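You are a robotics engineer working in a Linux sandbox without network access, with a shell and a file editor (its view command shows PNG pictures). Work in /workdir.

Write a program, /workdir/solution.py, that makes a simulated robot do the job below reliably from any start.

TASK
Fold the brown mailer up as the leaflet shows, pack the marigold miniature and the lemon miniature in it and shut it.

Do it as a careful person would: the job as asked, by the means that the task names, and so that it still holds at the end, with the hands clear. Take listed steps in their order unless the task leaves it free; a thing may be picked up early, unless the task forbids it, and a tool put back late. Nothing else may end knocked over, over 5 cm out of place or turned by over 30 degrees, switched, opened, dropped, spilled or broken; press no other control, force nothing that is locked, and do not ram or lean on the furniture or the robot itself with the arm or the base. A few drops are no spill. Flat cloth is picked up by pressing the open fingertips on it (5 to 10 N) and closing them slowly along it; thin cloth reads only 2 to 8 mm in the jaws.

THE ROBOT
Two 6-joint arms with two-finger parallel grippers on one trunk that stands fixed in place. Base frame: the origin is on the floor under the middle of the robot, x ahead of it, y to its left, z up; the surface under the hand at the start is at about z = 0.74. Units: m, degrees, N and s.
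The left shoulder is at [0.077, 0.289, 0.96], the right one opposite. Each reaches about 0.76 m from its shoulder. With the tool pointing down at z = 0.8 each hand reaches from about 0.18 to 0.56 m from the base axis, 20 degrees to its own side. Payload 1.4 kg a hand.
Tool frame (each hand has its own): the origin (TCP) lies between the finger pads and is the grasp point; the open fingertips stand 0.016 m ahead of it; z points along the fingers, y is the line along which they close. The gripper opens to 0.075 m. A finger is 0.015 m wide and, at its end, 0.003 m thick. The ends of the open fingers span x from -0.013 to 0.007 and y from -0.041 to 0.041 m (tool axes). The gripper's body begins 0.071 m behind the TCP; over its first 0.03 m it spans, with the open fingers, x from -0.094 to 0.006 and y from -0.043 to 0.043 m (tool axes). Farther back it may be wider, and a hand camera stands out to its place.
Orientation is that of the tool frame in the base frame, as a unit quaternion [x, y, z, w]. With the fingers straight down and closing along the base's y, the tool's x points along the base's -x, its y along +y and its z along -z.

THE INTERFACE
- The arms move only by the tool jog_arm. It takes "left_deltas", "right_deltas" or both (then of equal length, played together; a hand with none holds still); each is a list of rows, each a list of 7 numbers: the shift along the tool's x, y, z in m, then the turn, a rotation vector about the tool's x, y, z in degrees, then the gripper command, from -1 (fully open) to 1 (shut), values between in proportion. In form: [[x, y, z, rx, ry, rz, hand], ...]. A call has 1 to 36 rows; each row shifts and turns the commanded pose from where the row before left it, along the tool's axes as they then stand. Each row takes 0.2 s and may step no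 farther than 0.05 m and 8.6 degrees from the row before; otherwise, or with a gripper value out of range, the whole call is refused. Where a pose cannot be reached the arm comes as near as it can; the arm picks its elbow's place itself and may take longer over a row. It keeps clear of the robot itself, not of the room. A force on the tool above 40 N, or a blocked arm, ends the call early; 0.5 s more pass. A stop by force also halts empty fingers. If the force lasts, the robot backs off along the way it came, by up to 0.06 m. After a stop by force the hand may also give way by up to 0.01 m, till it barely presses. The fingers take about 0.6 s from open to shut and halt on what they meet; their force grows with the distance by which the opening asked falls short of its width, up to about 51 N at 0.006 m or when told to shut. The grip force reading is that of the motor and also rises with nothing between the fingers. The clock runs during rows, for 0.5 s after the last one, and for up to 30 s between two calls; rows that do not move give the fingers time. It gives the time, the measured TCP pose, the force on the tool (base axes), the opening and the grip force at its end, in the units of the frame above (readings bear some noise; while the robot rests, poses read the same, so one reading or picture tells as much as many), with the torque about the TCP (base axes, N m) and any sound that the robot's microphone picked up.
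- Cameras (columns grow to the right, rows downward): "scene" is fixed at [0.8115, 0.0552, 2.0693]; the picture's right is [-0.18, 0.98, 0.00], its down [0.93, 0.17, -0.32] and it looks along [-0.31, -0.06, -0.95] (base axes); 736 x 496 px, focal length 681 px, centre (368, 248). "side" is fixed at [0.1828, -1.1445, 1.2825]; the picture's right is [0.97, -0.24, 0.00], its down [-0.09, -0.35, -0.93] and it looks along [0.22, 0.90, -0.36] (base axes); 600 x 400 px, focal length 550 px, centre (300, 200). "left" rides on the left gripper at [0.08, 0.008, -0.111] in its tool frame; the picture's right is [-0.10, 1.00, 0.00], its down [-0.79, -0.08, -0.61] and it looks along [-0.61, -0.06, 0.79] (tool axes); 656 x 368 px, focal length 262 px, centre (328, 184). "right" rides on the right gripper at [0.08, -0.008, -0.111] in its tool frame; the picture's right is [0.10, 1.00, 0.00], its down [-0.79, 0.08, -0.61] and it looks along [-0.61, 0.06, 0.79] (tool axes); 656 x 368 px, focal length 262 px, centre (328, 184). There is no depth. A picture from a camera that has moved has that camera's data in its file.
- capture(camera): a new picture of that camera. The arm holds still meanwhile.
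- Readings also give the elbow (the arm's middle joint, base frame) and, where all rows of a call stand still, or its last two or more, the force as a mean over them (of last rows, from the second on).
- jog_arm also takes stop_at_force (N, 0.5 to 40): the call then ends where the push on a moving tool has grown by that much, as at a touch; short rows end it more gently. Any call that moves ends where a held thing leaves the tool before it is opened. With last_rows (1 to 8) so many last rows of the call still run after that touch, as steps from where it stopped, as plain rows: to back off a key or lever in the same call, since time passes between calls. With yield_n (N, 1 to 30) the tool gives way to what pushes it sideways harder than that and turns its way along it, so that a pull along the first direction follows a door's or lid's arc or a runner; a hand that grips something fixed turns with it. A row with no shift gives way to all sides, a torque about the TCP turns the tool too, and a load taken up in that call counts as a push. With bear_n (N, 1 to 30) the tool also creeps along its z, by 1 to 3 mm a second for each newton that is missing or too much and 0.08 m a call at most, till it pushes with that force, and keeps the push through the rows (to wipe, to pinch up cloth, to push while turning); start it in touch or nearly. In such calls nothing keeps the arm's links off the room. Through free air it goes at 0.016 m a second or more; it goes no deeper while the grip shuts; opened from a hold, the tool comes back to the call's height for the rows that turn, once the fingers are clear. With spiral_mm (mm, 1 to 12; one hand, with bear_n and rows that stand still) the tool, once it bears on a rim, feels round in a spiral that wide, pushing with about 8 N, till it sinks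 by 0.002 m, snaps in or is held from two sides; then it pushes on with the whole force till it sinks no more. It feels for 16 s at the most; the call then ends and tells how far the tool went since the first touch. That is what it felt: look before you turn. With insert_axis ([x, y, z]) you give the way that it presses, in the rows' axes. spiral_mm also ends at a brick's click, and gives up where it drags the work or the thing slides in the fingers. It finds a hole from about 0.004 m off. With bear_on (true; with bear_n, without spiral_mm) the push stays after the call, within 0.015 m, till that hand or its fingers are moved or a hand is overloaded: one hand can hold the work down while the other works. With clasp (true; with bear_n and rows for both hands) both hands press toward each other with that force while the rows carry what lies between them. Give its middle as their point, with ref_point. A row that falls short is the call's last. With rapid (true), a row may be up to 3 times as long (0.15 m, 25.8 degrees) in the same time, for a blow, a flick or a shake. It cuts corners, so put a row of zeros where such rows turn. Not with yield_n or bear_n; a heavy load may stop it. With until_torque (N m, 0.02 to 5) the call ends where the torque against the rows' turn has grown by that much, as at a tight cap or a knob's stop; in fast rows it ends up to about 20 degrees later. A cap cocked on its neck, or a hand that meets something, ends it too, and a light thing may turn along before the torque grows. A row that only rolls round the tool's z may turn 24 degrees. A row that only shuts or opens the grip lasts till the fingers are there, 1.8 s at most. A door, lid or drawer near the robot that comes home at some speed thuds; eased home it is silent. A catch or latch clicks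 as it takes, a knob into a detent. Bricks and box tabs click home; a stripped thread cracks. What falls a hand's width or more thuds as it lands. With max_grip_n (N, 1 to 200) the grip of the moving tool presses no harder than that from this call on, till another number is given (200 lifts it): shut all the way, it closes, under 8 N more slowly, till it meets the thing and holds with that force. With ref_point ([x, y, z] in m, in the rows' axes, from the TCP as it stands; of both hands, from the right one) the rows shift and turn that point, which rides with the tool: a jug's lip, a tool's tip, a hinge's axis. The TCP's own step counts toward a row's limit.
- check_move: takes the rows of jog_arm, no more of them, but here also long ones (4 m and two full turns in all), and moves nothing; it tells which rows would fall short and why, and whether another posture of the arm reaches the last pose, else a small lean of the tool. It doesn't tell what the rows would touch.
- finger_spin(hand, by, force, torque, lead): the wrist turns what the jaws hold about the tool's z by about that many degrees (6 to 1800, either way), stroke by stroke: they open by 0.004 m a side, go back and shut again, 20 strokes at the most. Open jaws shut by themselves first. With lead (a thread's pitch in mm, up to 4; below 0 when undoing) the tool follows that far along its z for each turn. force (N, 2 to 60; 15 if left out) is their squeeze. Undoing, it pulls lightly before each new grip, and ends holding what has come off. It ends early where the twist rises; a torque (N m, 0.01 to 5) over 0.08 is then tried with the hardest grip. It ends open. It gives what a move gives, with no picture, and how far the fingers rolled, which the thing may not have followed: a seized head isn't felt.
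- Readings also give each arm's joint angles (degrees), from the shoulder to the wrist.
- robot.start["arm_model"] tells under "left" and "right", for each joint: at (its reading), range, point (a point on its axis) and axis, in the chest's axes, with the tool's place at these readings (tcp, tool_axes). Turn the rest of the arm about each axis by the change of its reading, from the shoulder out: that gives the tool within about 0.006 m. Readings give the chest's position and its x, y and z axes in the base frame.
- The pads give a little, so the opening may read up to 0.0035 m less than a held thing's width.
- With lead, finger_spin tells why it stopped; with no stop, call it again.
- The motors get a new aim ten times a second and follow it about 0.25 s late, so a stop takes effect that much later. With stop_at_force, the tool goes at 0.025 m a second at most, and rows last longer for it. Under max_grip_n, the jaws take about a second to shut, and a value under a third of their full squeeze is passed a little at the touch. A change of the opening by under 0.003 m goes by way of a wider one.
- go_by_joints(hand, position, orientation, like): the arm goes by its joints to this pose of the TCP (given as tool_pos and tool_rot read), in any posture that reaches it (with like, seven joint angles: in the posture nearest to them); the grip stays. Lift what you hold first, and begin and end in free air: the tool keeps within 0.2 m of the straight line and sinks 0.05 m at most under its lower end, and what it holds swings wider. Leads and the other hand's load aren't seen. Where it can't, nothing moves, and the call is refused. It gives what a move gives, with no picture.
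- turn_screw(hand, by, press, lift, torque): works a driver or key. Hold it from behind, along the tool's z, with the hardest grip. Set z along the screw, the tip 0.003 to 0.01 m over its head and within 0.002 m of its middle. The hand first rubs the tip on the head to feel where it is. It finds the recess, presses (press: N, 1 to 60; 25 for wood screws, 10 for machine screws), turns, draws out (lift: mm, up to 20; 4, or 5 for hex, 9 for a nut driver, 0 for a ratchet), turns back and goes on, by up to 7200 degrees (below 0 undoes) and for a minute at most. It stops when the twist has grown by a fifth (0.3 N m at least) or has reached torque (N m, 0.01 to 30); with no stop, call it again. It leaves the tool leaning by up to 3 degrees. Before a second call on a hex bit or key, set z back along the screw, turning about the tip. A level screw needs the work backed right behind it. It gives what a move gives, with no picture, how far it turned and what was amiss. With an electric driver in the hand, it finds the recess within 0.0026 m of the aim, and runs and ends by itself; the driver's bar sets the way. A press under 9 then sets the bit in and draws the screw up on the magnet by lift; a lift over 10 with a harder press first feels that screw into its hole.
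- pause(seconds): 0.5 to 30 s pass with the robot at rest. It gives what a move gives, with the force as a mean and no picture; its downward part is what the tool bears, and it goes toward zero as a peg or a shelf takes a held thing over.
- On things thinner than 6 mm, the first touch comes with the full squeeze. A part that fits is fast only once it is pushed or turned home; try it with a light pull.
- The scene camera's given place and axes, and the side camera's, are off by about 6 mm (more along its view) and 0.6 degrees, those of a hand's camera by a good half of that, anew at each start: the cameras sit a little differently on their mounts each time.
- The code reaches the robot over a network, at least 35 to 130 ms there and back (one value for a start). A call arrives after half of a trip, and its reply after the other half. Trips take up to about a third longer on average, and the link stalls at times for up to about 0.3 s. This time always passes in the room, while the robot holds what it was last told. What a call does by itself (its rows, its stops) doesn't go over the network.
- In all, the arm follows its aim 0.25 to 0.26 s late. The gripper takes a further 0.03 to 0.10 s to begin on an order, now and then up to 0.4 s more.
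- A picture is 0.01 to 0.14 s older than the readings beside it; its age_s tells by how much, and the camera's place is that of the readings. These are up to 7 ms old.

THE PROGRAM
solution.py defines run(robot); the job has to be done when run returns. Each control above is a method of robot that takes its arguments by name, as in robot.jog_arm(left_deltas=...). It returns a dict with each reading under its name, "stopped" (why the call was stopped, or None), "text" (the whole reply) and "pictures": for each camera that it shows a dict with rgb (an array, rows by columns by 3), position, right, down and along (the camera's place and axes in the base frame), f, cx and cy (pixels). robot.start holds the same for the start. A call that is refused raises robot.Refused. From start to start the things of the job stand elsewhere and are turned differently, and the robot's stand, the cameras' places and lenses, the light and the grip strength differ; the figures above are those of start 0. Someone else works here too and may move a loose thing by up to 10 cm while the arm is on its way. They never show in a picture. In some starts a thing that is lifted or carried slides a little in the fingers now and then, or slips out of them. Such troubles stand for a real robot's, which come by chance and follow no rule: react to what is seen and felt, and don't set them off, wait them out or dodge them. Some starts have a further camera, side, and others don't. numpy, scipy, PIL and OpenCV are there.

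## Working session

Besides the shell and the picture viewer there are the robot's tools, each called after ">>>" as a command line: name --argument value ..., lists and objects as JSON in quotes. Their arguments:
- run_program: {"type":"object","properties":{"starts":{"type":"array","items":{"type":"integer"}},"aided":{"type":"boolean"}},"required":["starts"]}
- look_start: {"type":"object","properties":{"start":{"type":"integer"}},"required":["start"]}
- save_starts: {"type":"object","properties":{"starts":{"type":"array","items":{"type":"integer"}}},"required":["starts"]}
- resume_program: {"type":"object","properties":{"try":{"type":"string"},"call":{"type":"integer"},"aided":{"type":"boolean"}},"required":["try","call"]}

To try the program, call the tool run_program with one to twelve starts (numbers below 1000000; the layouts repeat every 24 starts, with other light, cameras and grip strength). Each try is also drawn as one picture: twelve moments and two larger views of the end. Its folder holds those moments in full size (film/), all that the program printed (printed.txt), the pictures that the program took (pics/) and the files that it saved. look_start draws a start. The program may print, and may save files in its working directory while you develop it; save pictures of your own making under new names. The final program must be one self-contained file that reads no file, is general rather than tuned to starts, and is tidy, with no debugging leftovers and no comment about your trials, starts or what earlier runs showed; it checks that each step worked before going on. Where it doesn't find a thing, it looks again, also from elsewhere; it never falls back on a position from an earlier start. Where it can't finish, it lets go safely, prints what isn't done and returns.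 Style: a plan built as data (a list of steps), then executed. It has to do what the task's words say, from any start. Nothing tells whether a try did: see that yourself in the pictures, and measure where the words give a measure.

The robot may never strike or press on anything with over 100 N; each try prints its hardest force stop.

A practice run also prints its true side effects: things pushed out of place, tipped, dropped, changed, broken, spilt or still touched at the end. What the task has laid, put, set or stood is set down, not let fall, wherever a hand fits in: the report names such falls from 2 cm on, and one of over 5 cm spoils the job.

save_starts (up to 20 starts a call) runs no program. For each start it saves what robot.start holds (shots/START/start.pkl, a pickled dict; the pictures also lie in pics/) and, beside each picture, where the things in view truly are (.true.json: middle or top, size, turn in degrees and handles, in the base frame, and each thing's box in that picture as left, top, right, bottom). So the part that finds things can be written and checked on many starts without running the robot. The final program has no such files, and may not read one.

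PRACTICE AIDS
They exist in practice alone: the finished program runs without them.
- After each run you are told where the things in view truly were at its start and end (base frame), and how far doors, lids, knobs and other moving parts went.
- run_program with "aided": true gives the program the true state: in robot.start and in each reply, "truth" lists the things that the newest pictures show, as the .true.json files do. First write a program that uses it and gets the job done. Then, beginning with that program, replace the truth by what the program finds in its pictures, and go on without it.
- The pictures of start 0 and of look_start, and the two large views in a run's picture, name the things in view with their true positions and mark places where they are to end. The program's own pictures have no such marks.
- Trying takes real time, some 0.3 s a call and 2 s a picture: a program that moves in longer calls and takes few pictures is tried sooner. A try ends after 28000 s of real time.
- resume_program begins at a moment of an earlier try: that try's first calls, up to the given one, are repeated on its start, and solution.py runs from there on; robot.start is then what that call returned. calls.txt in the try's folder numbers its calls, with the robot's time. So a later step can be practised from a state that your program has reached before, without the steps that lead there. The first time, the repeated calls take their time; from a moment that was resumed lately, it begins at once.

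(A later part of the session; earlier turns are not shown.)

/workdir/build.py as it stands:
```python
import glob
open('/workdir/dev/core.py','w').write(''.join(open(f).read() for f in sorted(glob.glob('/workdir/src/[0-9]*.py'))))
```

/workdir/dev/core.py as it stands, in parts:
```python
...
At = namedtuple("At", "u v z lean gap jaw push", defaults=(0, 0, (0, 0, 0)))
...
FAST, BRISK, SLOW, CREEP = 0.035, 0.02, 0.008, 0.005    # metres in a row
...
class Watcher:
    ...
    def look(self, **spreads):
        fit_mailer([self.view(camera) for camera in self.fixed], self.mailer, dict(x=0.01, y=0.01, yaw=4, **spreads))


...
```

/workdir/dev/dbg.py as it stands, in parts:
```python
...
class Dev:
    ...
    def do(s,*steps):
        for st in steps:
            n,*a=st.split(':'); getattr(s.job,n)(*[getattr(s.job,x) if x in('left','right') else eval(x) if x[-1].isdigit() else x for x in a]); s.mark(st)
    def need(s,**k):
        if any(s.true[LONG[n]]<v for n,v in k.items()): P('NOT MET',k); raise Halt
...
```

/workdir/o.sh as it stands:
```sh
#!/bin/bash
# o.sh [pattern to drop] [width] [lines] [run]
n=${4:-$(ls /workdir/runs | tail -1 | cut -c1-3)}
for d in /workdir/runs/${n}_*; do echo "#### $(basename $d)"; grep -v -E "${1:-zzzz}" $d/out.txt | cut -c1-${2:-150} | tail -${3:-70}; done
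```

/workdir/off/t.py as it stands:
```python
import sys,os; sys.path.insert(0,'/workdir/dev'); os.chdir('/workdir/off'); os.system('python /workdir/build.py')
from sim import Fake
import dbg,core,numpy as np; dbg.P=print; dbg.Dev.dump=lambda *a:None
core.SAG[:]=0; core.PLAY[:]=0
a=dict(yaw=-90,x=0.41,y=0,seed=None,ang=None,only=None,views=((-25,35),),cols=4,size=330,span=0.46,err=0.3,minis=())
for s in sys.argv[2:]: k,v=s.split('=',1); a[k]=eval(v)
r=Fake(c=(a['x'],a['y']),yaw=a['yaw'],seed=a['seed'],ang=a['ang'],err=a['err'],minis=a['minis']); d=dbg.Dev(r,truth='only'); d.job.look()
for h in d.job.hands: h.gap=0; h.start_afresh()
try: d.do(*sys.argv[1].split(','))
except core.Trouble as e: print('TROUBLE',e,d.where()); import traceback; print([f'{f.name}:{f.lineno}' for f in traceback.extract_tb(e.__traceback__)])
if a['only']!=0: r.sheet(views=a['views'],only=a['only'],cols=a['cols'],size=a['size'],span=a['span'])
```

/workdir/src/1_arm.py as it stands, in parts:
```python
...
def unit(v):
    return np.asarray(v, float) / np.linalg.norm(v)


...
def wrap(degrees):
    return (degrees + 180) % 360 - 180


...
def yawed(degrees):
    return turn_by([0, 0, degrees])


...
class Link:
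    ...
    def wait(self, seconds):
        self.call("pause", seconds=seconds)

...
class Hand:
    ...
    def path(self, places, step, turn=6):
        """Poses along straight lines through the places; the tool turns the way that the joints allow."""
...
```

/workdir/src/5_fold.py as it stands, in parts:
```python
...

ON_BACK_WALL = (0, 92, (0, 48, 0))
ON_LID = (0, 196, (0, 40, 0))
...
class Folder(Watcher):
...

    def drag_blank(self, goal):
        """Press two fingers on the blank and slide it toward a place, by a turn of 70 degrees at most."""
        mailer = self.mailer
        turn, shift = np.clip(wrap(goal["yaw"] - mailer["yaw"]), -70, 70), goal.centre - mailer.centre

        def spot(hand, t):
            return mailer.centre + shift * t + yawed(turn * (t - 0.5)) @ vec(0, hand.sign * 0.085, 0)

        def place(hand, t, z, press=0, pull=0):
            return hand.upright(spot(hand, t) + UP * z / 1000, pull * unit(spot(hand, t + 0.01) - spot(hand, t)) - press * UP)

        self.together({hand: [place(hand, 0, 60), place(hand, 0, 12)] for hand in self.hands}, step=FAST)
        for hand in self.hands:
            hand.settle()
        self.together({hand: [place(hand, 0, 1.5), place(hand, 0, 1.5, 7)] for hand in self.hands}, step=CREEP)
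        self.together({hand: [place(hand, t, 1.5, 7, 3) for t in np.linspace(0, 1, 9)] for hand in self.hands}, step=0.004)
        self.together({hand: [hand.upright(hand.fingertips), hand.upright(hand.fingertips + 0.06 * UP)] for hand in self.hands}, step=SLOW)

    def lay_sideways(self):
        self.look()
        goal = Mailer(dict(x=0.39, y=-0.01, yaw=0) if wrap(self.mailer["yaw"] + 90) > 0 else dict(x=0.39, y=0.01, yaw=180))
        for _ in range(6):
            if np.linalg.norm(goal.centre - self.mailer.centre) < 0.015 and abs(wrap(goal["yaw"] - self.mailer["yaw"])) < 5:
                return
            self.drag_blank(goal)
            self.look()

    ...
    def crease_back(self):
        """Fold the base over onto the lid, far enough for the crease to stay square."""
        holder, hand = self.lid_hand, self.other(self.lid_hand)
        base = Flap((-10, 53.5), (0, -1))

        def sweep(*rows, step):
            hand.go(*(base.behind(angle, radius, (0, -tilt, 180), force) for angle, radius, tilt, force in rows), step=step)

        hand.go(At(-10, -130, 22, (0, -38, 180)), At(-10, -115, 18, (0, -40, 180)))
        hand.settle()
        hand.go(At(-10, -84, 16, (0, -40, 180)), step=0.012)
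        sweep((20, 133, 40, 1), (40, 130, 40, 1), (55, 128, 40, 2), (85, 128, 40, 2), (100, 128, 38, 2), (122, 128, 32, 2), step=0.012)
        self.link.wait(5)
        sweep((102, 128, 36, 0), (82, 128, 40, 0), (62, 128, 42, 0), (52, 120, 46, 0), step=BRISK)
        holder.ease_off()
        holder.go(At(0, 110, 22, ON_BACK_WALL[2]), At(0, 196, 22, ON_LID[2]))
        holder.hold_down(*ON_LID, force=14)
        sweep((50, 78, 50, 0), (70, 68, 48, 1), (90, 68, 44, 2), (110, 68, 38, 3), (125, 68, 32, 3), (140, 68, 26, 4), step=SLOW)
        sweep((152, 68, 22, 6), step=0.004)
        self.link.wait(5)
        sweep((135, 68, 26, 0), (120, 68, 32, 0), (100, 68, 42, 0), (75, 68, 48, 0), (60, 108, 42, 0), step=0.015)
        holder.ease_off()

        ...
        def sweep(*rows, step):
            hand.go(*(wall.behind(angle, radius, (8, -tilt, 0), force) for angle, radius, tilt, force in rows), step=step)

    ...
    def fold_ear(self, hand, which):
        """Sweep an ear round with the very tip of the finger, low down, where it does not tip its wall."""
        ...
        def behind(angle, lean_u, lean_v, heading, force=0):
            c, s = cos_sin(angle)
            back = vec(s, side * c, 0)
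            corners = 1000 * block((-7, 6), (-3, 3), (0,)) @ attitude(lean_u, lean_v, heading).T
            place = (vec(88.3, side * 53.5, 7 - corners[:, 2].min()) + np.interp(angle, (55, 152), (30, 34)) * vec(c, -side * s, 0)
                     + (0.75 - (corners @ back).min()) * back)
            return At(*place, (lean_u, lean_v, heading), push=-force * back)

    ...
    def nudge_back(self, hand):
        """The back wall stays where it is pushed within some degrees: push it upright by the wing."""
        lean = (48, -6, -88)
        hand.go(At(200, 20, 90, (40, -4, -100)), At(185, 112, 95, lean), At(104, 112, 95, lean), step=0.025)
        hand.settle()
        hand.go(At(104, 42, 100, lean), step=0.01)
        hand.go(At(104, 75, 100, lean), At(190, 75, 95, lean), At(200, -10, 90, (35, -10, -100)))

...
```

>>> run_program --starts '[4,0,12]' --aided true

```text
start 4: the program ran to its end; ended at 348 s after 155 calls; force stops 0; side effects: none; picture: runs/056_start4/film.png
truly, at the start (base frame, m): brown mailer middle [0.454, 0.009, 0.741], turned -48.0 degrees; marigold miniature middle [0.494, 0.405, 0.748], turned 73.0 degrees; brown mailer inside top [0.457, 0.012, 0.742], turned -48.0 degrees; lemon miniature middle [0.462, -0.319, 0.748], turned -31.0 degrees; brown mailer front wall middle [0.394, -0.045, 0.741], turned to 0.0 degrees (shut 90.0, open 0.0); brown mailer left front ear middle [0.32, 0.038, 0.741], turned to -0.0 degrees (shut 90.0, open 0.0); brown mailer right front ear middle [0.47, -0.127, 0.741], turned to -0.0 degrees (shut 90.0, open 0.0); brown mailer left inner wall middle [0.335, 0.139, 0.741], turned to 0.0 degrees (shut 90.0, open 0.0); brown mailer left wall top middle [0.354, 0.118, 0.741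], turned to 0.0 degrees (shut 90.0, open 0.0); brown mailer left outer wall middle [0.374, 0.096, 0.741], turned to -0.0 degrees (shut 90.0, open 0.0); brown mailer left back ear middle [0.437, 0.145, 0.741], turned to 0.0 degrees (shut 90.0, open 0.0); brown mailer right outer wall middle [0.533, -0.078, 0.741], turned to -0.0 degrees (shut 90.0, open 0.0); brown mailer right wall top middle [0.553, -0.1, 0.741], turned to 0.0 degrees (shut 90.0, open 0.0); brown mailer right inner wall middle [0.572, -0.121, 0.741], turned to 0.0 degrees (shut 90.0, open 0.0); brown mailer back wall middle [0.513, 0.063, 0.741], turned to -0.0 degrees (shut 90.0, open 0.0); brown mailer left lid wing middle [0.504, 0.193, 0.741], turned to 0.0 degrees (shut 90.0, open 0.0)
truly, at the end (base frame, m): brown mailer middle [0.428, -0.009, 0.741], turned -90.0 degrees; marigold miniature middle [0.494, 0.405, 0.748], turned 73.0 degrees; brown mailer inside top [0.432, -0.009, 0.742], turned -90.0 degrees; lemon miniature middle [0.462, -0.319, 0.748], turned -31.0 degrees; brown mailer left inner wall middle [0.426, 0.167, 0.741], turned to 0.5 degrees (shut 90.0, open 0.0); brown mailer right front ear middle [0.392, -0.099, 0.771], turned to 89.0 degrees (shut 90.0, open 0.0); brown mailer left wall top middle [0.427, 0.138, 0.741], turned to -0.6 degrees (shut 90.0, open 0.0); brown mailer right inner wall middle [0.429, -0.186, 0.741], turned to 0.0 degrees (shut 90.0, open 0.0); brown mailer right wall top middle [0.429, -0.157, 0.741], turned to -0.0 degrees (shut 90.0, open 0.0); brown mailer left front ear middle [0.391, 0.079, 0.771], turned to 88.6 degrees (shut 90.0, open 0.0); brown mailer right outer wall middle [0.429, -0.127, 0.741], turned to 0.1 degrees (shut 90.0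, open 0.0); brown mailer left outer wall middle [0.427, 0.109, 0.741], turned to 0.1 degrees (shut 90.0, open 0.0); brown mailer left back ear middle [0.489, 0.102, 0.766], turned to 16.3 degrees (shut 90.0, open 0.0); brown mailer right back ear middle [0.486, -0.117, 0.769], turned to 33.5 degrees (shut 90.0, open 0.0); brown mailer left lid wing middle [0.535, 0.094, 0.834], turned to 0.3 degrees (shut 90.0, open 0.0); brown mailer right lid wing middle [0.537, -0.111, 0.834], turned to 0.2 degrees (shut 90.0, open 0.0)
truly, parts that move: brown mailer front wall turns from 90 (shut) to 0 (open) degrees: 0 at the start, -0.4 to 145.3 on the way, 76.8 at the end; brown mailer left front ear turns from 90 (shut) to 0 (open) degrees: -0 at the start, -9 to 153.1 on the way, 88.6 at the end; brown mailer right front ear turns from 90 (shut) to 0 (open) degrees: -0 at the start, -9 to 153.9 on the way, 89 at the end; brown mailer left inner wall turns from 90 (shut) to 0 (open) degrees: 0 at the start, 0 to 0.7 on the way, 0.5 at the end; brown mailer left wall top turns from 90 (shut) to 0 (open) degrees: 0 at the start, -0.6 to 0 on the way, -0.6 at the end; brown mailer left outer wall turns from 90 (shut) to 0 (open) degrees: -0 at the start, -0.1 to 0.9 on the way, 0.1 at the end; brown mailer left back ear turns from 90 (shut) to 0 (open) degrees: 0 at the start, -3.9 to 16.3 on the way, 16.3 at the end; brown mailer right outer wall turns from 90 (shut) to 0 (open) degrees: -0 at the start, -0.6 to 0.9 on the way, 0.1 at the end

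start 0: the program ran to its end; ended at 98 s after 49 calls; force stops 0; side effects: none; picture: runs/056_start0/film.png
truly, at the start (base frame, m): brown mailer middle [0.407, 0.022, 0.741], turned -76.0 degrees; marigold miniature middle [0.483, 0.322, 0.748], turned -43.0 degrees; brown mailer inside top [0.411, 0.023, 0.742], turned -76.0 degrees; lemon miniature middle [0.482, -0.346, 0.748], turned 129.0 degrees; brown mailer left front ear middle [0.304, 0.111, 0.741], turned to -0.0 degrees (shut 90.0, open 0.0); brown mailer left outer wall middle [0.379, 0.136, 0.741], turned to -0.0 degrees (shut 90.0, open 0.0); brown mailer left wall top middle [0.372, 0.165, 0.741], turned to 0.0 degrees (shut 90.0, open 0.0); brown mailer left inner wall middle [0.365, 0.193, 0.741], turned to 0.0 degrees (shut 90.0, open 0.0); brown mailer front wall middle [0.329, 0.002, 0.741], turned to 0.0 degrees (shut 90.0, open 0.0); brown mailer left back ear middle [0.457, 0.149, 0.741], turned to 0.0 degrees (shut 90.0, open 0.0); brown mailer back wall middle [0.485, 0.041, 0.741], turned to -0.0 degrees (shut 90.0, open 0.0); brown mailer right front ear middle [0.358, -0.106, 0.741], turned to -0.0 degrees (shut 90.0, open 0.0); brown mailer left lid wing middle [0.539, 0.16, 0.741], turned to 0.0 degrees (shut 90.0, open 0.0); brown mailer right outer wall middle [0.436, -0.093, 0.741], turned to -0.0 degrees (shut 90.0, open 0.0); brown mailer lid middle [0.562, 0.061, 0.741], turned to -0.0 degrees (shut 90.0, open 0.0); brown mailer right wall top middle [0.443, -0.121, 0.741], turned to 0.0 degrees (shut 90.0, open 0.0)
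truly, at the end (base frame, m): brown mailer middle [0.399, 0.002, 0.741], turned -47.0 degrees; marigold miniature middle [0.483, 0.322, 0.748], turned -43.0 degrees; brown mailer inside top [0.401, 0.004, 0.742], turned -47.0 degrees; lemon miniature middle [0.482, -0.346, 0.748], turned 129.0 degrees; brown mailer left outer wall middle [0.318, 0.088, 0.741], turned to 0.0 degrees (shut 90.0, open 0.0); brown mailer right outer wall middle [0.479, -0.085, 0.741], turned to 0.0 degrees (shut 90.0, open 0.0); brown mailer right front ear middle [0.417, -0.134, 0.741], turned to 0.2 degrees (shut 90.0, open 0.0); brown mailer left wall top middle [0.298, 0.109, 0.741], turned to -0.0 degrees (shut 90.0, open 0.0); brown mailer front wall middle [0.34, -0.053, 0.741], turned to 0.1 degrees (shut 90.0, open 0.0); brown mailer left back ear middle [0.38, 0.137, 0.741], turned to 0.2 degrees (shut 90.0, open 0.0); brown mailer left front ear middle [0.265, 0.03, 0.741], turned to 0.0 degrees (shut 90.0, open 0.0); brown mailer right wall top middle [0.499, -0.106, 0.741], turned to -0.0 degrees (shut 90.0, open 0.0); brown mailer left inner wall middle [0.279, 0.131, 0.741], turned to -0.0 degrees (shut 90.0, open 0.0); brown mailer back wall middle [0.458, 0.056, 0.741], turned to -0.0 degrees (shut 90.0, open 0.0); brown mailer right inner wall middle [0.518, -0.127, 0.741], turned to -0.0 degrees (shut 90.0, open 0.0); brown mailer right back ear middle [0.532, -0.027, 0.741], turned to 0.0 degrees (shut 90.0, open 0.0)
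truly, parts that move: brown mailer left front ear turns from 90 (shut) to 0 (open) degrees: -0 at the start, -0 to -0 on the way, 0 at the end; brown mailer left outer wall turns from 90 (shut) to 0 (open) degrees: -0 at the start, -0 to -0 on the way, 0 at the end; brown mailer left wall top turns from 90 (shut) to 0 (open) degrees: 0 at the start, 0 to 0 on the way, -0 at the end; brown mailer left inner wall turns from 90 (shut) to 0 (open) degrees: 0 at the start, 0 to 0 on the way, -0 at the end; brown mailer front wall turns from 90 (shut) to 0 (open) degrees: 0 at the start, 0 to 0.1 on the way, 0.1 at the end; brown mailer left back ear turns from 90 (shut) to 0 (open) degrees: 0 at the start, 0 to 0.2 on the way, 0.2 at the end; brown mailer back wall turns from 90 (shut) to 0 (open) degrees: -0 at the start, -0 to -0 on the way, -0 at the end; brown mailer right front ear turns from 90 (shut) to 0 (open) degrees: -0 at the start, -0 to 0.2 on the way, 0.2 at the end

start 12: the program ran to its end; ended at 99 s after 49 calls; force stops 0; side effects: none; picture: runs/056_start12/film.png
truly, at the start (base frame, m): brown mailer middle [0.456, -0.025, 0.741], turned -99.0 degrees; marigold miniature middle [0.505, 0.298, 0.748], turned 61.0 degrees; brown mailer inside top [0.46, -0.026, 0.742], turned -99.0 degrees; lemon miniature middle [0.582, -0.346, 0.748], turned -21.0 degrees; brown mailer left front ear middle [0.396, 0.098, 0.741], turned to -0.0 degrees (shut 90.0, open 0.0); brown mailer front wall middle [0.377, -0.012, 0.741], turned to 0.0 degrees (shut 90.0, open 0.0); brown mailer left outer wall middle [0.475, 0.091, 0.741], turned to -0.0 degrees (shut 90.0, open 0.0); brown mailer left wall top middle [0.48, 0.12, 0.741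], turned to 0.0 degrees (shut 90.0, open 0.0); brown mailer left inner wall middle [0.484, 0.149, 0.741], turned to 0.0 degrees (shut 90.0, open 0.0); brown mailer left back ear middle [0.552, 0.073, 0.741], turned to 0.0 degrees (shut 90.0, open 0.0); brown mailer right front ear middle [0.36, -0.123, 0.741], turned to -0.0 degrees (shut 90.0, open 0.0); brown mailer back wall middle [0.535, -0.038, 0.741], turned to -0.0 degrees (shut 90.0, open 0.0); brown mailer right outer wall middle [0.437, -0.141, 0.741], turned to -0.0 degrees (shut 90.0, open 0.0); brown mailer right wall top middle [0.432, -0.17, 0.741], turned to 0.0 degrees (shut 90.0, open 0.0); brown mailer right inner wall middle [0.428, -0.199, 0.741], turned to 0.0 degrees (shut 90.0, open 0.0); brown mailer left lid wing middle [0.632, 0.05, 0.741], turned to 0.0 degrees (shut 90.0, open 0.0)
truly, at the end (base frame, m): brown mailer middle [0.444, -0.016, 0.741], turned -123.0 degrees; marigold miniature middle [0.505, 0.298, 0.748], turned 61.0 degrees; brown mailer inside top [0.447, -0.018, 0.742], turned -123.0 degrees; lemon miniature middle [0.582, -0.346, 0.748], turned -21.0 degrees; brown mailer front wall middle [0.377, 0.027, 0.741], turned to 0.0 degrees (shut 90.0, open 0.0); brown mailer right outer wall middle [0.38, -0.115, 0.741], turned to 0.0 degrees (shut 90.0, open 0.0); brown mailer left front ear middle [0.438, 0.121, 0.741], turned to 0.1 degrees (shut 90.0, open 0.0); brown mailer right back ear middle [0.45, -0.153, 0.741], turned to 0.3 degrees (shut 90.0, open 0.0); brown mailer right wall top middle [0.364, -0.14, 0.741], turned to -0.0 degrees (shut 90.0, open 0.0); brown mailer left outer wall middle [0.508, 0.083, 0.741], turned to 0.0 degrees (shut 90.0, open 0.0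); brown mailer back wall middle [0.512, -0.06, 0.741], turned to -0.0 degrees (shut 90.0, open 0.0); brown mailer right front ear middle [0.317, -0.067, 0.741], turned to 0.0 degrees (shut 90.0, open 0.0); brown mailer right inner wall middle [0.348, -0.164, 0.741], turned to -0.0 degrees (shut 90.0, open 0.0); brown mailer left wall top middle [0.524, 0.108, 0.741], turned to -0.0 degrees (shut 90.0, open 0.0); brown mailer left inner wall middle [0.54, 0.132, 0.741], turned to -0.0 degrees (shut 90.0, open 0.0); brown mailer left back ear middle [0.571, 0.035, 0.741], turned to 0.0 degrees (shut 90.0, open 0.0)
truly, parts that move: brown mailer left front ear turns from 90 (shut) to 0 (open) degrees: -0 at the start, -0 to 0.1 on the way, 0.1 at the end; brown mailer front wall turns from 90 (shut) to 0 (open) degrees: 0 at the start, 0 to 0.2 on the way, 0 at the end; brown mailer left outer wall turns from 90 (shut) to 0 (open) degrees: -0 at the start, -0 to -0 on the way, 0 at the end; brown mailer left wall top turns from 90 (shut) to 0 (open) degrees: 0 at the start, 0 to 0 on the way, -0 at the end; brown mailer left inner wall turns from 90 (shut) to 0 (open) degrees: 0 at the start, 0 to 0 on the way, -0 at the end; brown mailer left back ear turns from 90 (shut) to 0 (open) degrees: 0 at the start, 0 to 0.1 on the way, 0 at the end; brown mailer right front ear turns from 90 (shut) to 0 (open) degrees: -0 at the start, -0 to 0.3 on the way, 0 at the end; brown mailer back wall turns from 90 (shut) to 0 (open) degrees: -0 at the start, -0 to -0 on the way, -0 at the end
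```

```bash
cd /workdir; cat > s.sh <<'EOF'
#!/bin/bash
n=${1:-$(ls /workdir/runs | tail -1 | cut -c1-3)}
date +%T; for d in /workdir/runs/${n}_*; do echo "### $(basename $d)"; grep -E "${2:-^==|STOP|>>|TROUBLE|NOT MET|REFUSED|gauge|^ left|^ right}" $d/out.txt | cut -c1-170; done
EOF
chmod +x s.sh; ./s.sh
```

```text
14:38:44
### 056_start0
gauge [11.1  4.9 -1. ] 0.3 
 left [-0.4 -0.1 -0.   6.5  0.8  0. ] [38.4  1.6 -5. ] [-5.2 -0.2  7.6] [ 0.1 -0.2  0. ] 
 right [-0.2  0.1 -0.1  0.1 -0.5 -3.2] [14.7  4.4  0.2] [-1.2  1.5  1.8] [-0.3  0.2 -0.1]
== [41] calibrate_all (0.418 0.027 -76)   real 107s
   STOP: stopped in row 3 (left hand): the arm was blocked (arm near the other arm); the commanded pose is now the measured one
   >> ['left hand out of reach, approached as far as the arm can: row 2 (row 2: the arm would meet the other arm; short by 0.013 m and 0.0 degrees)', 'right hand out of r
TROUBLE stopped in row 3 (left hand): the arm was blocked (arm near the other arm); the commanded pose is now the measured one
### 056_start12
gauge [-9.9  6.4 -1. ] 0.0 
 left [ 0.5  0.2 -0.1 -1.2  3.2 -0.4] [-14.    2.3   2. ] [-2.6  0.1  2.2] [-0.3 -0.1  0. ] 
 right [-0.3  0.  -0.2 -1.7 -1.9 -0.5] [-12.8   0.9   1. ] [-3.2  0.4  4. ] [ 0.3  0.2 -0. ]
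== [41] calibrate_all (0.446 -0.019 -99)   real 98s
   >> ['left hand out of reach, approached as far as the arm can: row 2 (row 2: the arm would meet the other arm; short by 0.013 m and 0.0 degrees)']
TROUBLE a pose was out of reach
### 056_start4
gauge [ 9.2  3.4 -1. ] 0.2 
 left [ 0.7 -0.   0.   4.8  1.9 -2.8] [32.5  1.6 -5.2] [ 1.1 -1.1 -0.9] [-0.   0.1  0.1] 
 right [-0.3  0.1  0.  -2.2  0.9  1.1] [2.3 6.8 2.4] [ 0.3  0.5 -2.4] [-0. -0. -0.]
== [41] calibrate_all (0.463 0.012 -48)   real 99s
== [58] lay_sideways (0.387 -0.011 -5)   real 184s
== [71] lift_base (0.387 -0.011 -5) B=14  real 231s
== [88] crease_back (0.387 -0.012 -5) B=83 L=8 rbe=-4  real 316s
== [100] stand_up (0.428 -0.002 -90) F=52 B=73 L=5  real 361s
== [113] crease_front (0.434 -0.002 -89) F=85 B=73 L=5  real 424s
== [134] fold_ears:right (0.436 -0.004 -88) F=77 B=37 L=8 rfe=89 rbe=34  real 529s
== [155] fold_ears:left (0.437 -0.006 -90) F=77 B=57 L=5 lfe=89 lbe=16 rfe=89 rbe=34  real 629s
```

```bash
cd /workdir; sed -n '/== \[113\]/,$p' runs/056_start4/out.txt | grep -v feel | cut -c1-140; grep -A8 '== \[41' runs/056_start0/out.txt | cut -c1-140;  grep -A8 '== \[41' runs/056_start12/out.txt | cut -c1-140
```

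```text
== [113] crease_front (0.434 -0.002 -89) F=85 B=73 L=5  real 424s
[114 241s] hold_inside<fold_ears: L=8 box(-0 5 1 t0) l(45 -21 22.2) F(3 -4 2)
[117 246s] hold_down<hold_inside:  box(1 6 1 t0) l(42 -13 0.6) F(-1 2 16)
[119 250s] fold_ear<fold_ears:  r(158 87 16.0) F(0 -7 2)
[120 251s] fold_ear<fold_ears:  r(121 83 9.6) F(1 12 -4)
[121 256s] fold_ear<fold_ears: B=54 rbe=63 r(86 18 9.4) F(2 -0 2)
[122 259s] fold_ear<fold_ears: B=34 rbe=34 r(58 41 13.8) F(1 1 -5)
[123 263s] fold_ear<fold_ears wait: 
[124 266s] fold_ear<fold_ears:  r(101 25 8.6) F(-1 -2 2)
[125 267s] fold_ear<fold_ears:  r(151 12 32.8) F(-1 3 -4)
[126 270s] fold_ear<fold_ears:  r(122 -85 9.8) F(1 -2 2)
[127 274s] fold_ear<fold_ears: rfe=104 r(83 -15 16.7) F(1 -4 3)
[128 276s] fold_ear<fold_ears: F=78 rfe=152 r(58 -33 14.8) F(2 -5 2)
[129 281s] fold_ear<fold_ears wait: 
[130 283s] fold_ear<fold_ears: rfe=89 r(97 -26 10.0) F(-2 4 -5)
[131 284s] fold_ear<fold_ears:  r(148 -21 38.0) F(-1 5 -3)
[132 286s] fold_ears:  r(184 -14 94.6) F(-2 -6 0)
[133 289s] ease_off<leave_inside: B=37 l(38 -9 14.5) F(-0 1 -4)
[134 292s] leave_inside<fold_ears:  l(169 -47 99.9) F(-3 5 -1)
== [134] fold_ears:right (0.436 -0.004 -88) F=77 B=37 L=8 rfe=89 rbe=34  real 529s
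[135 296s] hold_inside<fold_ears:  r(41 -19 23.6) F(2 -4 1)
[138 300s] hold_down<hold_inside:  box(0 2 1 t0) r(43 -13 1.4) F(0 1 17)
[140 305s] fold_ear<fold_ears:  l(158 87 14.5) F(1 -9 2)
[141 307s] fold_ear<fold_ears:  box(3 -0 -1 t0) l(130 87 6.7) F(6 7 -1)
[142 312s] fold_ear<fold_ears: B=56 lbe=16 box(4 -0 -2 t0) l(86 18 12.0) F(2 -2 4)
[143 314s] fold_ear<fold_ears:  box(4 -0 -2 t0) l(57 41 16.2) F(1 1 -5)
[144 319s] fold_ear<fold_ears wait:  box(4 -0 -2 t0)
[145 321s] fold_ear<fold_ears:  box(4 -0 -2 t0) l(101 23 8.7) F(1 -3 4)
[146 322s] fold_ear<fold_ears:  box(4 -0 -2 t0) l(151 13 34.5) F(-1 2 -5)
[147 325s] fold_ear<fold_ears:  box(4 -0 -2 t0) l(121 -88 13.0) F(1 0 3)
[148 330s] fold_ear<fold_ears: F=81 lfe=101 box(4 -0 -2 t0) l(83 -16 14.0) F(2 -3 3)
[149 332s] fold_ear<fold_ears: F=78 lfe=149 box(4 -0 -2 t0) l(58 -30 12.3) F(1 -4 3)
[150 336s] fold_ear<fold_ears wait: lfe=153 box(4 -0 -2 t0)
[151 338s] fold_ear<fold_ears: lfe=89 box(4 -0 -2 t0) l(98 -24 8.3) F(-1 3 -4)
[152 340s] fold_ear<fold_ears:  box(4 -0 -2 t0) l(148 -18 35.7) F(-2 3 -4)
[153 342s] fold_ears:  box(4 -0 -2 t0) l(186 -15 90.9) F(-0 -5 -1)
[154 344s] ease_off<leave_inside:  box(3 -0 -2 t0) r(40 -8 15.9) F(-1 0 -4)
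[155 348s] leave_inside<fold_ears: L=5 box(3 -0 -2 t0) r(169 -49 98.9) F(-2 5 -1)
== [155] fold_ears:left (0.437 -0.006 -90) F=77 B=57 L=5 lfe=89 lbe=16 rfe=89 rbe=34  real 629s
== [41] calibrate_all (0.418 0.027 -76)   real 107s
[43 82s] drag_blank<lay_sideways:  l(56 63 12.2) F(0 -1 3) r(56 -67 12.0) F(-0 0 3)
[44 84s] drag_blank<lay_sideways:  l(56 65 0.1) F(-3 4 9) r(55 -62 1.1) F(-1 1 11)
[45 92s] drag_blank<lay_sideways:  box(17 -8 25 t0) l(55 -46 0.7) F(-1 7 5) r(105 -1 0.3) F(0 -6 8)
[46 94s] drag_blank<lay_sideways:  box(18 -14 28 t0) l(48 -63 0.6) F(-2 7 5) r(105 -1 0.3) F(2 -5 7)
[47 96s] drag_blank<lay_sideways:  box(17 -13 29 t0) l(49 -61 59.6) F(-1 0 -3) r(102 -0 58.7) F(-0 4 -3)
   STOP: stopped in row 3 (left hand): the arm was blocked (arm near the other arm); the commanded pose is now the measured one
   >> ['left hand out of reach, approached as far as the arm can: row 2 (row 2: the arm would meet the other arm; short by 0.013 m and 0.0 d
[49 98s] drag_blank<lay_sideways:  l(79 0 61.0) F(-6 0 -2) r(72 -37 61.4) F(-2 -7 0)
== [41] calibrate_all (0.446 -0.019 -99)   real 98s
[43 83s] drag_blank<lay_sideways:  l(61 -62 15.2) F(0 -1 2) r(62 60 10.5) F(6 -9 1)
[44 84s] drag_blank<lay_sideways:  l(61 -54 0.9) F(-2 6 13) r(62 58 0.3) F(-2 4 9)
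[45 92s] drag_blank<lay_sideways:  box(-9 -9 -20 t0) l(92 -19 0.4) F(3 -8 8) r(66 -70 0.7) F(-3 8 2)
[46 95s] drag_blank<lay_sideways:  box(-8 -14 -23 t0) l(92 -19 0.4) F(3 -8 8) r(54 -99 0.7) F(-3 8 3)
[47 97s] drag_blank<lay_sideways:  box(-7 -13 -24 t0) l(91 -18 56.8) F(0 1 -4) r(54 -100 60.2) F(-3 3 -2)
   >> ['left hand out of reach, approached as far as the arm can: row 2 (row 2: the arm would meet the other arm; short by 0.013 m and 0.0 d
[49 99s] drag_blank<lay_sideways:  l(48 -63 57.6) F(0 10 -2) r(67 13 60.2) F(7 -4 -0)
TROUBLE a pose was out of reach
```

```bash
cd /workdir; python - <<'EOF'
p='src/5_fold.py'; s=open(p).read()
a=s.index("    def drag_blank"); b=s.index("        def place(hand, t, z")
s=s[:a]+'''    def drag_blank(self, goal):
        """Press two fingers on the blank and slide it toward a place, by a turn of 50 degrees at most."""
        mailer = self.mailer
        turn, shift = np.clip(1.1 * wrap(goal["yaw"] - mailer["yaw"]), -50, 50), goal.centre - mailer.centre
        pairs = np.array([[(*spot, 0) for spot in pair[::k]] for pair in DRAG_SPOTS for k in (1, -1)]) / 1000
        pair = max(pairs, key=lambda pair: (yawed(mailer["yaw"] + turn / 2) @ unit(pair[0] - pair[1]))[1])

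        def spot(hand, t):
            return mailer.centre + shift * t + yawed(mailer["yaw"] + turn * t) @ pair[self.hands.index(hand)]

'''+s[b:]
s=s.replace('''place(hand, 0, 1.5), place(hand, 0, 1.5, 7)]''','''place(hand, 0, 1), place(hand, 0, 1, 7)]''').replace("place(hand, t, 1.5, 7, 3)","place(hand, t, 1, 7, 3)")
s=s.replace('''ON_BACK_WALL = (''','''DRAG_SPOTS = (((176, 0), (-176, 0)), ((112, 78), (-112, -78)), ((-112, 78), (112, -78)),
              ((60, 170), (-50, -80)), ((-60, 170), (50, -80)), ((0, 170), (0, -76)))
ON_BACK_WALL = (''')
s=s.replace("7 - corners[:, 2].min())","7 + 3 * max(s, 0) - corners[:, 2].min())")
s=s.replace('''(70, 68, 48, 1), (90, 68, 44, 2), (110, 68, 38, 3), (125, 68, 32, 3), (140, 68, 26, 4), step=SLOW)
        sweep((152, 68, 22, 6), step=0.004)
        self.link.wait(5)
        sweep((135, 68, 26, 0), (120, 68, 32, 0), (100, 68, 42, 0),''','''(70, 60, 48, 1), (90, 54, 44, 2), (110, 52, 38, 3), (125, 52, 32, 4), (140, 52, 26, 5), step=SLOW)
        sweep((152, 52, 22, 8), step=0.004)
        self.link.wait(5)
        sweep((135, 52, 26, 0), (120, 54, 32, 0), (100, 60, 42, 0),''')
s=s.replace('''        self.look()
        self.fold_ear(hand, "back")''','''        self.look()
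        self.nudge_back(hand)
        self.fold_ear(hand, "back")''')
s=s.replace('''At(190, 75, 95, lean), At(200, -10, 90, (35, -10, -100)))''','''At(190, 75, 95, lean), At(200, 20, 90, (35, -4, -110)))''')
open(p,'w').write(s)
EOF
python off/t.py fold_ears:right,nudge_back:right,nudge_front:right "ang={'B':85,'F':85}" only=0 | grep -E 'nudge|==|TROU' | cut -c1-190
cat > solution.py <<'EOF'
import sys; sys.path.insert(0,'/workdir/dev')
from dbg import *
@guard
def run(robot):
    d=Dev(robot,('056_start4',113),truth='only')
    d.do('fold_ears:right'); d.need(rbe=75); d.do('hold_inside:right','look','nudge_back:left','fold_ear:left:back','fold_ear:left:front','nudge_back:left','nudge_front:left'); d.need(lbe=75)
    d.do('look','lift_side:left','raise_side:left','roll_side:left')
EOF
```

```text
[5 13s] nudge_back<fold_ears:  r(104 112 95.2) F(2 10 -1)  l.f:base=21 | gap120 lim(16, 'r')
[6 15s] nudge_back<fold_ears: B=98 rw=3 r(104 45 99.7) F(2 8 -1)  l.f:base=21 r.f:rw=1 l.slab:lw=1 | gap120 lim(42, 'r')
[7 18s] nudge_back<fold_ears: B=82 r(200 20 90.0) F(3 7 -1)  l.f:base=20 r.f:rw=0 | gap120 lim(39, 'r')
== [23] fold_ears:right (0.411 -0.002 -90) F=74 B=79 rfe=90 rbe=90 rw=2  real 6s
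[24 62s] nudge_back:  r(104 112 95.2) F(2 10 -1)   | gap120 lim(32, 'r')
[25 64s] nudge_back: B=88 box(1 -11 -6 t0) r(104 43 100.2) F(2 8 -1)  r.f:rw=1 | gap120 lim(42, 'r')
[26 67s] nudge_back:  box(1 -11 -6 t0) r(200 20 90.0) F(3 7 -1)  r.f:rw=0 | gap120 lim(39, 'r')
== [26] nudge_back:right (0.399 -0.002 -96) F=73 B=85 rfe=90 rbe=90 rw=2  real 6s
[27 71s] nudge_front: B=83 box(-3 -8 -7 t0) r(72 -89 37.1) F(4 -3 7)  r.f:F=1 | gap120 lim(22, 'r')
[28 72s] nudge_front: B=80 box(-11 18 -1 t0) r(72 -53 37.0) F(-0 -6 4)  r.f:F=1 | gap120 lim(24, 'r')
[29 76s] nudge_front:  box(-11 18 -1 t0) r(189 -30 89.6) F(-3 -6 1)  r.f:F=0 | gap120 lim(24, 'r')
== [29] nudge_front:right (0.429 0.010 -91) F=74 B=79 rfe=89 rbe=90 rw=2  real 7s
```

>>> resume_program --try "056_start4" --call 113 --aided true

```text
start 4: the program ran to its end; ended at 420 s after 74 calls; force stops 0; side effects: mailer is still touched; picture: runs/057_start4/film.png
truly, at the start (base frame, m): brown mailer middle [0.454, 0.009, 0.741], turned -48.0 degrees; marigold miniature middle [0.494, 0.405, 0.748], turned 73.0 degrees; brown mailer inside top [0.457, 0.012, 0.742], turned -48.0 degrees; lemon miniature middle [0.462, -0.319, 0.748], turned -31.0 degrees; brown mailer front wall middle [0.394, -0.045, 0.741], turned to 0.0 degrees (shut 90.0, open 0.0); brown mailer left front ear middle [0.32, 0.038, 0.741], turned to -0.0 degrees (shut 90.0, open 0.0); brown mailer right front ear middle [0.47, -0.127, 0.741], turned to -0.0 degrees (shut 90.0, open 0.0); brown mailer left inner wall middle [0.335, 0.139, 0.741], turned to 0.0 degrees (shut 90.0, open 0.0); brown mailer left wall top middle [0.354, 0.118, 0.741], turned to 0.0 degrees (shut 90.0, open 0.0); brown mailer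 left outer wall middle [0.374, 0.096, 0.741], turned to -0.0 degrees (shut 90.0, open 0.0); brown mailer left back ear middle [0.437, 0.145, 0.741], turned to 0.0 degrees (shut 90.0, open 0.0); brown mailer right outer wall middle [0.533, -0.078, 0.741], turned to -0.0 degrees (shut 90.0, open 0.0); brown mailer right wall top middle [0.553, -0.1, 0.741], turned to 0.0 degrees (shut 90.0, open 0.0); brown mailer right inner wall middle [0.572, -0.121, 0.741], turned to 0.0 degrees (shut 90.0, open 0.0); brown mailer back wall middle [0.513, 0.063, 0.741], turned to -0.0 degrees (shut 90.0, open 0.0); brown mailer left lid wing middle [0.504, 0.193, 0.741], turned to 0.0 degrees (shut 90.0, open 0.0)
truly, at the end (base frame, m): brown mailer middle [0.429, -0.009, 0.741], turned -88.0 degrees; marigold miniature middle [0.494, 0.405, 0.748], turned 73.0 degrees; brown mailer inside top [0.433, -0.009, 0.742], turned -88.0 degrees; lemon miniature middle [0.462, -0.319, 0.748], turned -31.0 degrees; brown mailer right front ear middle [0.398, -0.099, 0.769], turned to 87.0 degrees (shut 90.0, open 0.0); brown mailer front wall middle [0.372, -0.01, 0.767], turned to 81.6 degrees (shut 90.0, open 0.0); brown mailer right back ear middle [0.465, -0.097, 0.769], turned to 88.9 degrees (shut 90.0, open 0.0); brown mailer right outer wall middle [0.433, -0.127, 0.741], turned to 0.0 degrees (shut 90.0, open 0.0); brown mailer back wall middle [0.486, -0.007, 0.768], turned to 83.8 degrees (shut 90.0, open 0.0); brown mailer right wall top middle [0.433, -0.156, 0.741], turned to -0.0 degrees (shut 90.0, open 0.0); brown mailer lid middle [0.486, -0.007, 0.847], turned to 8.7 degrees (shut 90.0, open 0.0); brown mailer left front ear middle [0.391, 0.087, 0.769], turned to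 69.5 degrees (shut 90.0, open 0.0); brown mailer left lid wing middle [0.483, 0.095, 0.849], turned to 1.0 degrees (shut 90.0, open 0.0); brown mailer right lid wing middle [0.489, -0.11, 0.849], turned to 0.8 degrees (shut 90.0, open 0.0); brown mailer right inner wall middle [0.434, -0.185, 0.741], turned to -0.0 degrees (shut 90.0, open 0.0); brown mailer left inner wall middle [0.424, 0.167, 0.741], turned to 0.1 degrees (shut 90.0, open 0.0)
truly, parts that move: brown mailer front wall turns from 90 (shut) to 0 (open) degrees: 0 at the start, -0.4 to 145.3 on the way, 81.6 at the end; brown mailer left front ear turns from 90 (shut) to 0 (open) degrees: -0 at the start, -9 to 150.8 on the way, 69.5 at the end; brown mailer right front ear turns from 90 (shut) to 0 (open) degrees: -0 at the start, -9 to 150.6 on the way, 87 at the end; brown mailer left inner wall turns from 90 (shut) to 0 (open) degrees: 0 at the start, 0 to 0.7 on the way, 0.1 at the end; brown mailer left wall top turns from 90 (shut) to 0 (open) degrees: 0 at the start, -0.6 to 0 on the way, -0 at the end; brown mailer left outer wall turns from 90 (shut) to 0 (open) degrees: -0 at the start, -0.1 to 0.9 on the way, 0.2 at the end; brown mailer left back ear turns from 90 (shut) to 0 (open) degrees: 0 at the start, -3.9 to 149.7 on the way, 86.4 at the end; brown mailer right outer wall turns from 90 (shut) to 0 (open) degrees: -0 at the start, -0.6 to 0.9 on the way, 0 at the end
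```

```bash
cd /workdir; ./o.sh 'feel|wait: $' 130 90
```

```text
#### 057_start4
[114 241s] hold_inside<fold_ears: F=85 B=72 L=8 box(-0 5 1 t0) l(46 -21 21.8) F(3 -5 1)
[117 246s] hold_down<hold_inside:  box(2 7 1 t0) l(41 -11 0.8) F(-0 -1 14)
[119 249s] nudge_back<fold_ears:  r(103 112 93.9) F(2 13 -1)
   >> ['the left forearm leant on something, up to 4 N']
[120 251s] nudge_back<fold_ears: B=92 rw=8 r(103 47 100.6) F(1 9 -1)
[121 254s] nudge_back<fold_ears: B=84 rw=1 r(197 23 92.9) F(1 7 -2)
[122 257s] fold_ear<fold_ears:  r(160 86 16.9) F(-0 -12 2)
[123 258s] fold_ear<fold_ears:  r(121 84 10.7) F(1 3 -3)
[124 264s] fold_ear<fold_ears: rbe=99 r(86 21 13.1) F(-0 3 -4)
[125 266s] fold_ear<fold_ears: B=70 rbe=154 r(57 41 15.7) F(2 0 -5)
[127 273s] fold_ear<fold_ears: rbe=89 r(100 25 11.5) F(-0 -5 4)
[128 274s] fold_ear<fold_ears:  r(150 13 33.5) F(-0 4 -5)
[129 277s] fold_ear<fold_ears:  r(119 -86 10.8) F(2 -2 2)
[130 282s] fold_ear<fold_ears: rfe=101 r(86 -15 18.8) F(2 -4 2)
[131 284s] fold_ear<fold_ears: F=79 rfe=148 r(60 -32 15.7) F(1 -5 2)
[133 290s] fold_ear<fold_ears: rfe=87 r(100 -25 12.0) F(-1 3 -5)
[134 291s] fold_ear<fold_ears:  r(150 -17 37.8) F(-1 0 -5)
[135 294s] fold_ears:  r(187 -12 94.0) F(-2 -6 1)
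[136 296s] ease_off<leave_inside:  box(2 2 1 t0) l(38 -7 15.6) F(-0 1 -4)
[137 299s] leave_inside<fold_ears:  box(2 2 1 t0) l(168 -48 99.7) F(-2 5 -1)
== [137] fold_ears:right (0.438 -0.006 -88) F=77 B=71 L=7 rfe=87 rbe=89  real 79s
[138 303s] hold_inside:  box(2 2 1 t0) r(43 -20 23.3) F(2 -5 1)
[141 308s] hold_down<hold_inside:  box(1 3 1 t0) r(44 -12 1.1) F(-1 1 16)
== [141] hold_inside:right (0.439 -0.005 -88) F=77 B=70 L=9 rfe=87 rbe=89  real 89s
== [142] look (0.439 -0.005 -88) F=77 B=70 L=9 rfe=87 rbe=89  real 91s
[143 312s] nudge_back:  l(101 110 92.1) F(-1 11 -2)
[144 314s] nudge_back: B=91 lw=9 l(104 49 102.2) F(0 8 -1)
[145 317s] nudge_back: B=84 lw=1 l(199 25 93.6) F(2 6 -2)
== [145] nudge_back:left (0.439 -0.005 -88) F=77 B=84 L=9 rfe=87 rbe=89  real 102s
[146 320s] fold_ear:  l(161 88 16.8) F(0 -9 2)
[147 321s] fold_ear:  l(121 83 9.5) F(0 10 -4)
[148 327s] fold_ear: lbe=99 l(86 20 14.4) F(2 -1 4)
[149 329s] fold_ear: B=70 lbe=150 l(56 40 17.9) F(0 -0 -5)
[151 336s] fold_ear: lbe=86 l(101 24 12.0) F(-1 -1 -1)
[152 337s] fold_ear:  l(149 13 35.3) F(-1 2 -6)
== [152] fold_ear:left:back (0.438 -0.005 -88) F=77 B=70 L=8 lbe=86 rfe=87 rbe=89  real 132s
[153 340s] fold_ear:  l(120 -86 13.5) F(3 -1 3)
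[154 344s] fold_ear: F=82 lfe=105 l(82 -14 17.9) F(1 -3 3)
[155 346s] fold_ear: F=79 lfe=148 l(58 -30 14.6) F(0 -4 3)
[156 351s] fold_ear wait: lfe=151
[157 353s] fold_ear: lfe=88 l(98 -24 10.7) F(-2 3 -6)
[158 354s] fold_ear:  l(149 -16 35.6) F(-1 4 -4)
== [158] fold_ear:left:front (0.438 -0.005 -88) F=77 B=70 L=8 lfe=88 lbe=86 rfe=87 rbe=89  real 157s
[159 358s] nudge_back:  l(100 116 94.7) F(-0 6 0)
[160 360s] nudge_back: B=92 lw=11 l(104 48 99.9) F(1 7 -2)
[161 363s] nudge_back: B=84 lw=1 l(199 22 90.0) F(1 7 -2)
== [161] nudge_back:left (0.438 -0.005 -88) F=77 B=84 L=9 lfe=88 lbe=86 rfe=87 rbe=89  real 171s
[162 367s] nudge_front:  l(74 -88 39.2) F(2 -2 4)
[163 368s] nudge_front: F=92 l(74 -57 38.4) F(2 -4 3)
[164 372s] nudge_front: F=85 l(191 -27 90.6) F(-1 -6 0)
== [164] nudge_front:left (0.438 -0.005 -88) F=85 B=84 L=9 lfe=88 lbe=86 rfe=87 rbe=89  real 186s
== [165] look (0.438 -0.005 -88) F=85 B=84 L=9 lfe=88 lbe=86 rfe=87 rbe=89  real 188s
[166 375s] lift_side:  l(215 1 30.6) F(3 -6 2)
[172 382s] lift_side:  l(209 1 -2.5) F(6 3 6)
[173 386s] lift_side:  l(162 4 74.7) F(-1 0 -4)
[175 392s] lift_side:  l(233 1 48.7) F(0 -0 3)
== [175] lift_side:left (0.438 -0.006 -88) F=85 B=84 L=9 lfe=88 lbe=86 rfe=87 rbe=89  real 217s
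[176 394s] raise_side:  l(223 -7 15.3) F(-1 -1 3)
[177 398s] raise_side:  l(87 -11 78.0) F(-1 6 -2)
[179 403s] raise_side:  l(164 -7 48.9) F(-0 -3 2)
== [179] raise_side:left (0.438 -0.006 -88) F=85 B=84 L=8 lfe=88 lbe=86 rfe=87 rbe=89  real 235s
[180 404s] roll_side:  l(160 -11 52.3) F(1 1 -1) o44.0
[181 408s] roll_side: lfe=98 l(66 -14 57.3) F(-2 5 -4) o44.0
[182 411s] roll_side: lfe=85 l(61 -7 41.2) F(6 -5 1) o44.0
[183 413s] roll_side: lfe=64 l(84 -9 27.2) F(-0 -1 0) o16.0
[184 414s] roll_side: lfe=59 l(88 -9 25.5) F(-3 2 -0) o16.0
[185 416s] grip<roll_side: lfe=70 l(87 -9 24.8) F(-1 -0 -1)
[186 417s] grip<roll_side: lfe=54 l(86 -7 25.5) F(2 -2 -1) o30.0
[187 420s] roll_side: F=82 lfe=70 l(172 -39 111.5) F(-1 3 -2) o30.0
== [187] roll_side:left (0.438 -0.006 -88) F=82 B=84 L=9 lfe=70 lbe=86 rfe=87 rbe=89  real 261s
```

```bash
cd /workdir; grep -E '^\[(16[6-9]|17[0-3]) ' runs/057_start4/out.txt | cut -c1-120; grep -E 'feel<lift_base|lift_base' runs/056_start4/out.txt | cut -c1-120; grep -h -B1 -A3 'edge:' runs/04[1-9]_start4/out.txt | cut -c1-170 | head -24
```

```text
[166 375s] lift_side:  l(215 1 30.6) F(3 -6 2)
[167 376s] feel<lift_side:  l(217 1 14.1) F(-1 -1 3)
[168 377s] feel<lift_side:  l(217 1 0.1) F(0 -1 4)
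[169 378s] feel<lift_side:  l(217 1 -2.1) F(-1 -1 4)
[170 379s] feel<lift_side:  l(217 1 -3.0) F(0 -1 10)
[171 380s] feel<lift_side:  l(217 1 -3.6) F(1 -3 14)
[172 382s] lift_side:  l(209 1 -2.5) F(6 3 6)
[173 386s] lift_side:  l(162 4 74.7) F(-1 0 -4)
[59 115s] lift_base:  l(3 91 34.2) F(0 0 3) r(-20 -122 27.6) F(-4 -4 2)
[63 120s] hold_down<lift_base:  l(-2 92 -3.0) F(-4 1 14)
[65 121s] feel<lift_base:  r(-22 -124 10.1) F(-2 -2 2)
[66 122s] feel<lift_base:  r(-25 -120 1.0) F(1 -1 2)
[67 123s] feel<lift_base:  r(-24 -120 0.0) F(-2 -3 7)
[68 126s] lift_base:  r(-25 -105 0.1) F(3 -5 3)
[69 130s] lift_base: F=8 B=41 box(-0 -1 -0 t41) r(-23 -62 109.3) F(2 -4 0)
[70 134s] lift_base wait:  box(-0 -0 -0 t41)
[71 137s] lift_base: F=1 B=14 box(-0 -1 -0 t14) r(-27 -140 69.3) F(5 3 -2)
== [71] lift_base (0.387 -0.011 -5) B=14  real 231s
z0 -1
[89 217s] edge: B=69 F=84 L=11 lbe=-7 lfe=-9 rbe=87 rfe=86 | box 0 0 0 t0 r[204   0   0] F[10 -7  5] #
[91 222s] top: B=69 F=84 L=12 lbe=-7 lfe=-9 rbe=87 rfe=86 ri=15 ro=23 rt=35 | box 0 0 0 t0 r[160   6  76] F[ 2  1 -4] #
[94 227s] off: B=69 F=84 L=12 lbe=-7 lfe=-9 rbe=87 rfe=86 ri=2 ro=6 rt=15 | box 0 0 0 t0 r[233   0  49] F[ 0 -2  2] #
NOT MET {'ro': 8}
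--
z0 -1
[89 217s] edge: B=69 F=84 lbe=-7 lfe=-9 rbe=87 rfe=86 | box 0 0 0 t0 r[206   0   0] F[ 7 -1  6] #
[91 221s] 45: B=69 F=84 L=11 lbe=-7 lfe=-9 rbe=87 rfe=86 ri=59 ro=4 rt=16 | box -1 0 0 t0 r[161   2  58] F[-1  6 -3] #
[93 224s] top: B=69 F=84 L=11 lbe=-7 lfe=-9 rbe=87 rfe=86 ri=45 rt=2 | box -1 0 0 t0 r[114  -1  52] F[-5  8 -2] #
[96 231s] off: B=69 F=84 L=11 lbe=-7 lfe=-9 rbe=87 rfe=86 ri=45 rt=2 | box 0 1 0 t0 r[219   4  46] F[-1 -7  2] #
```

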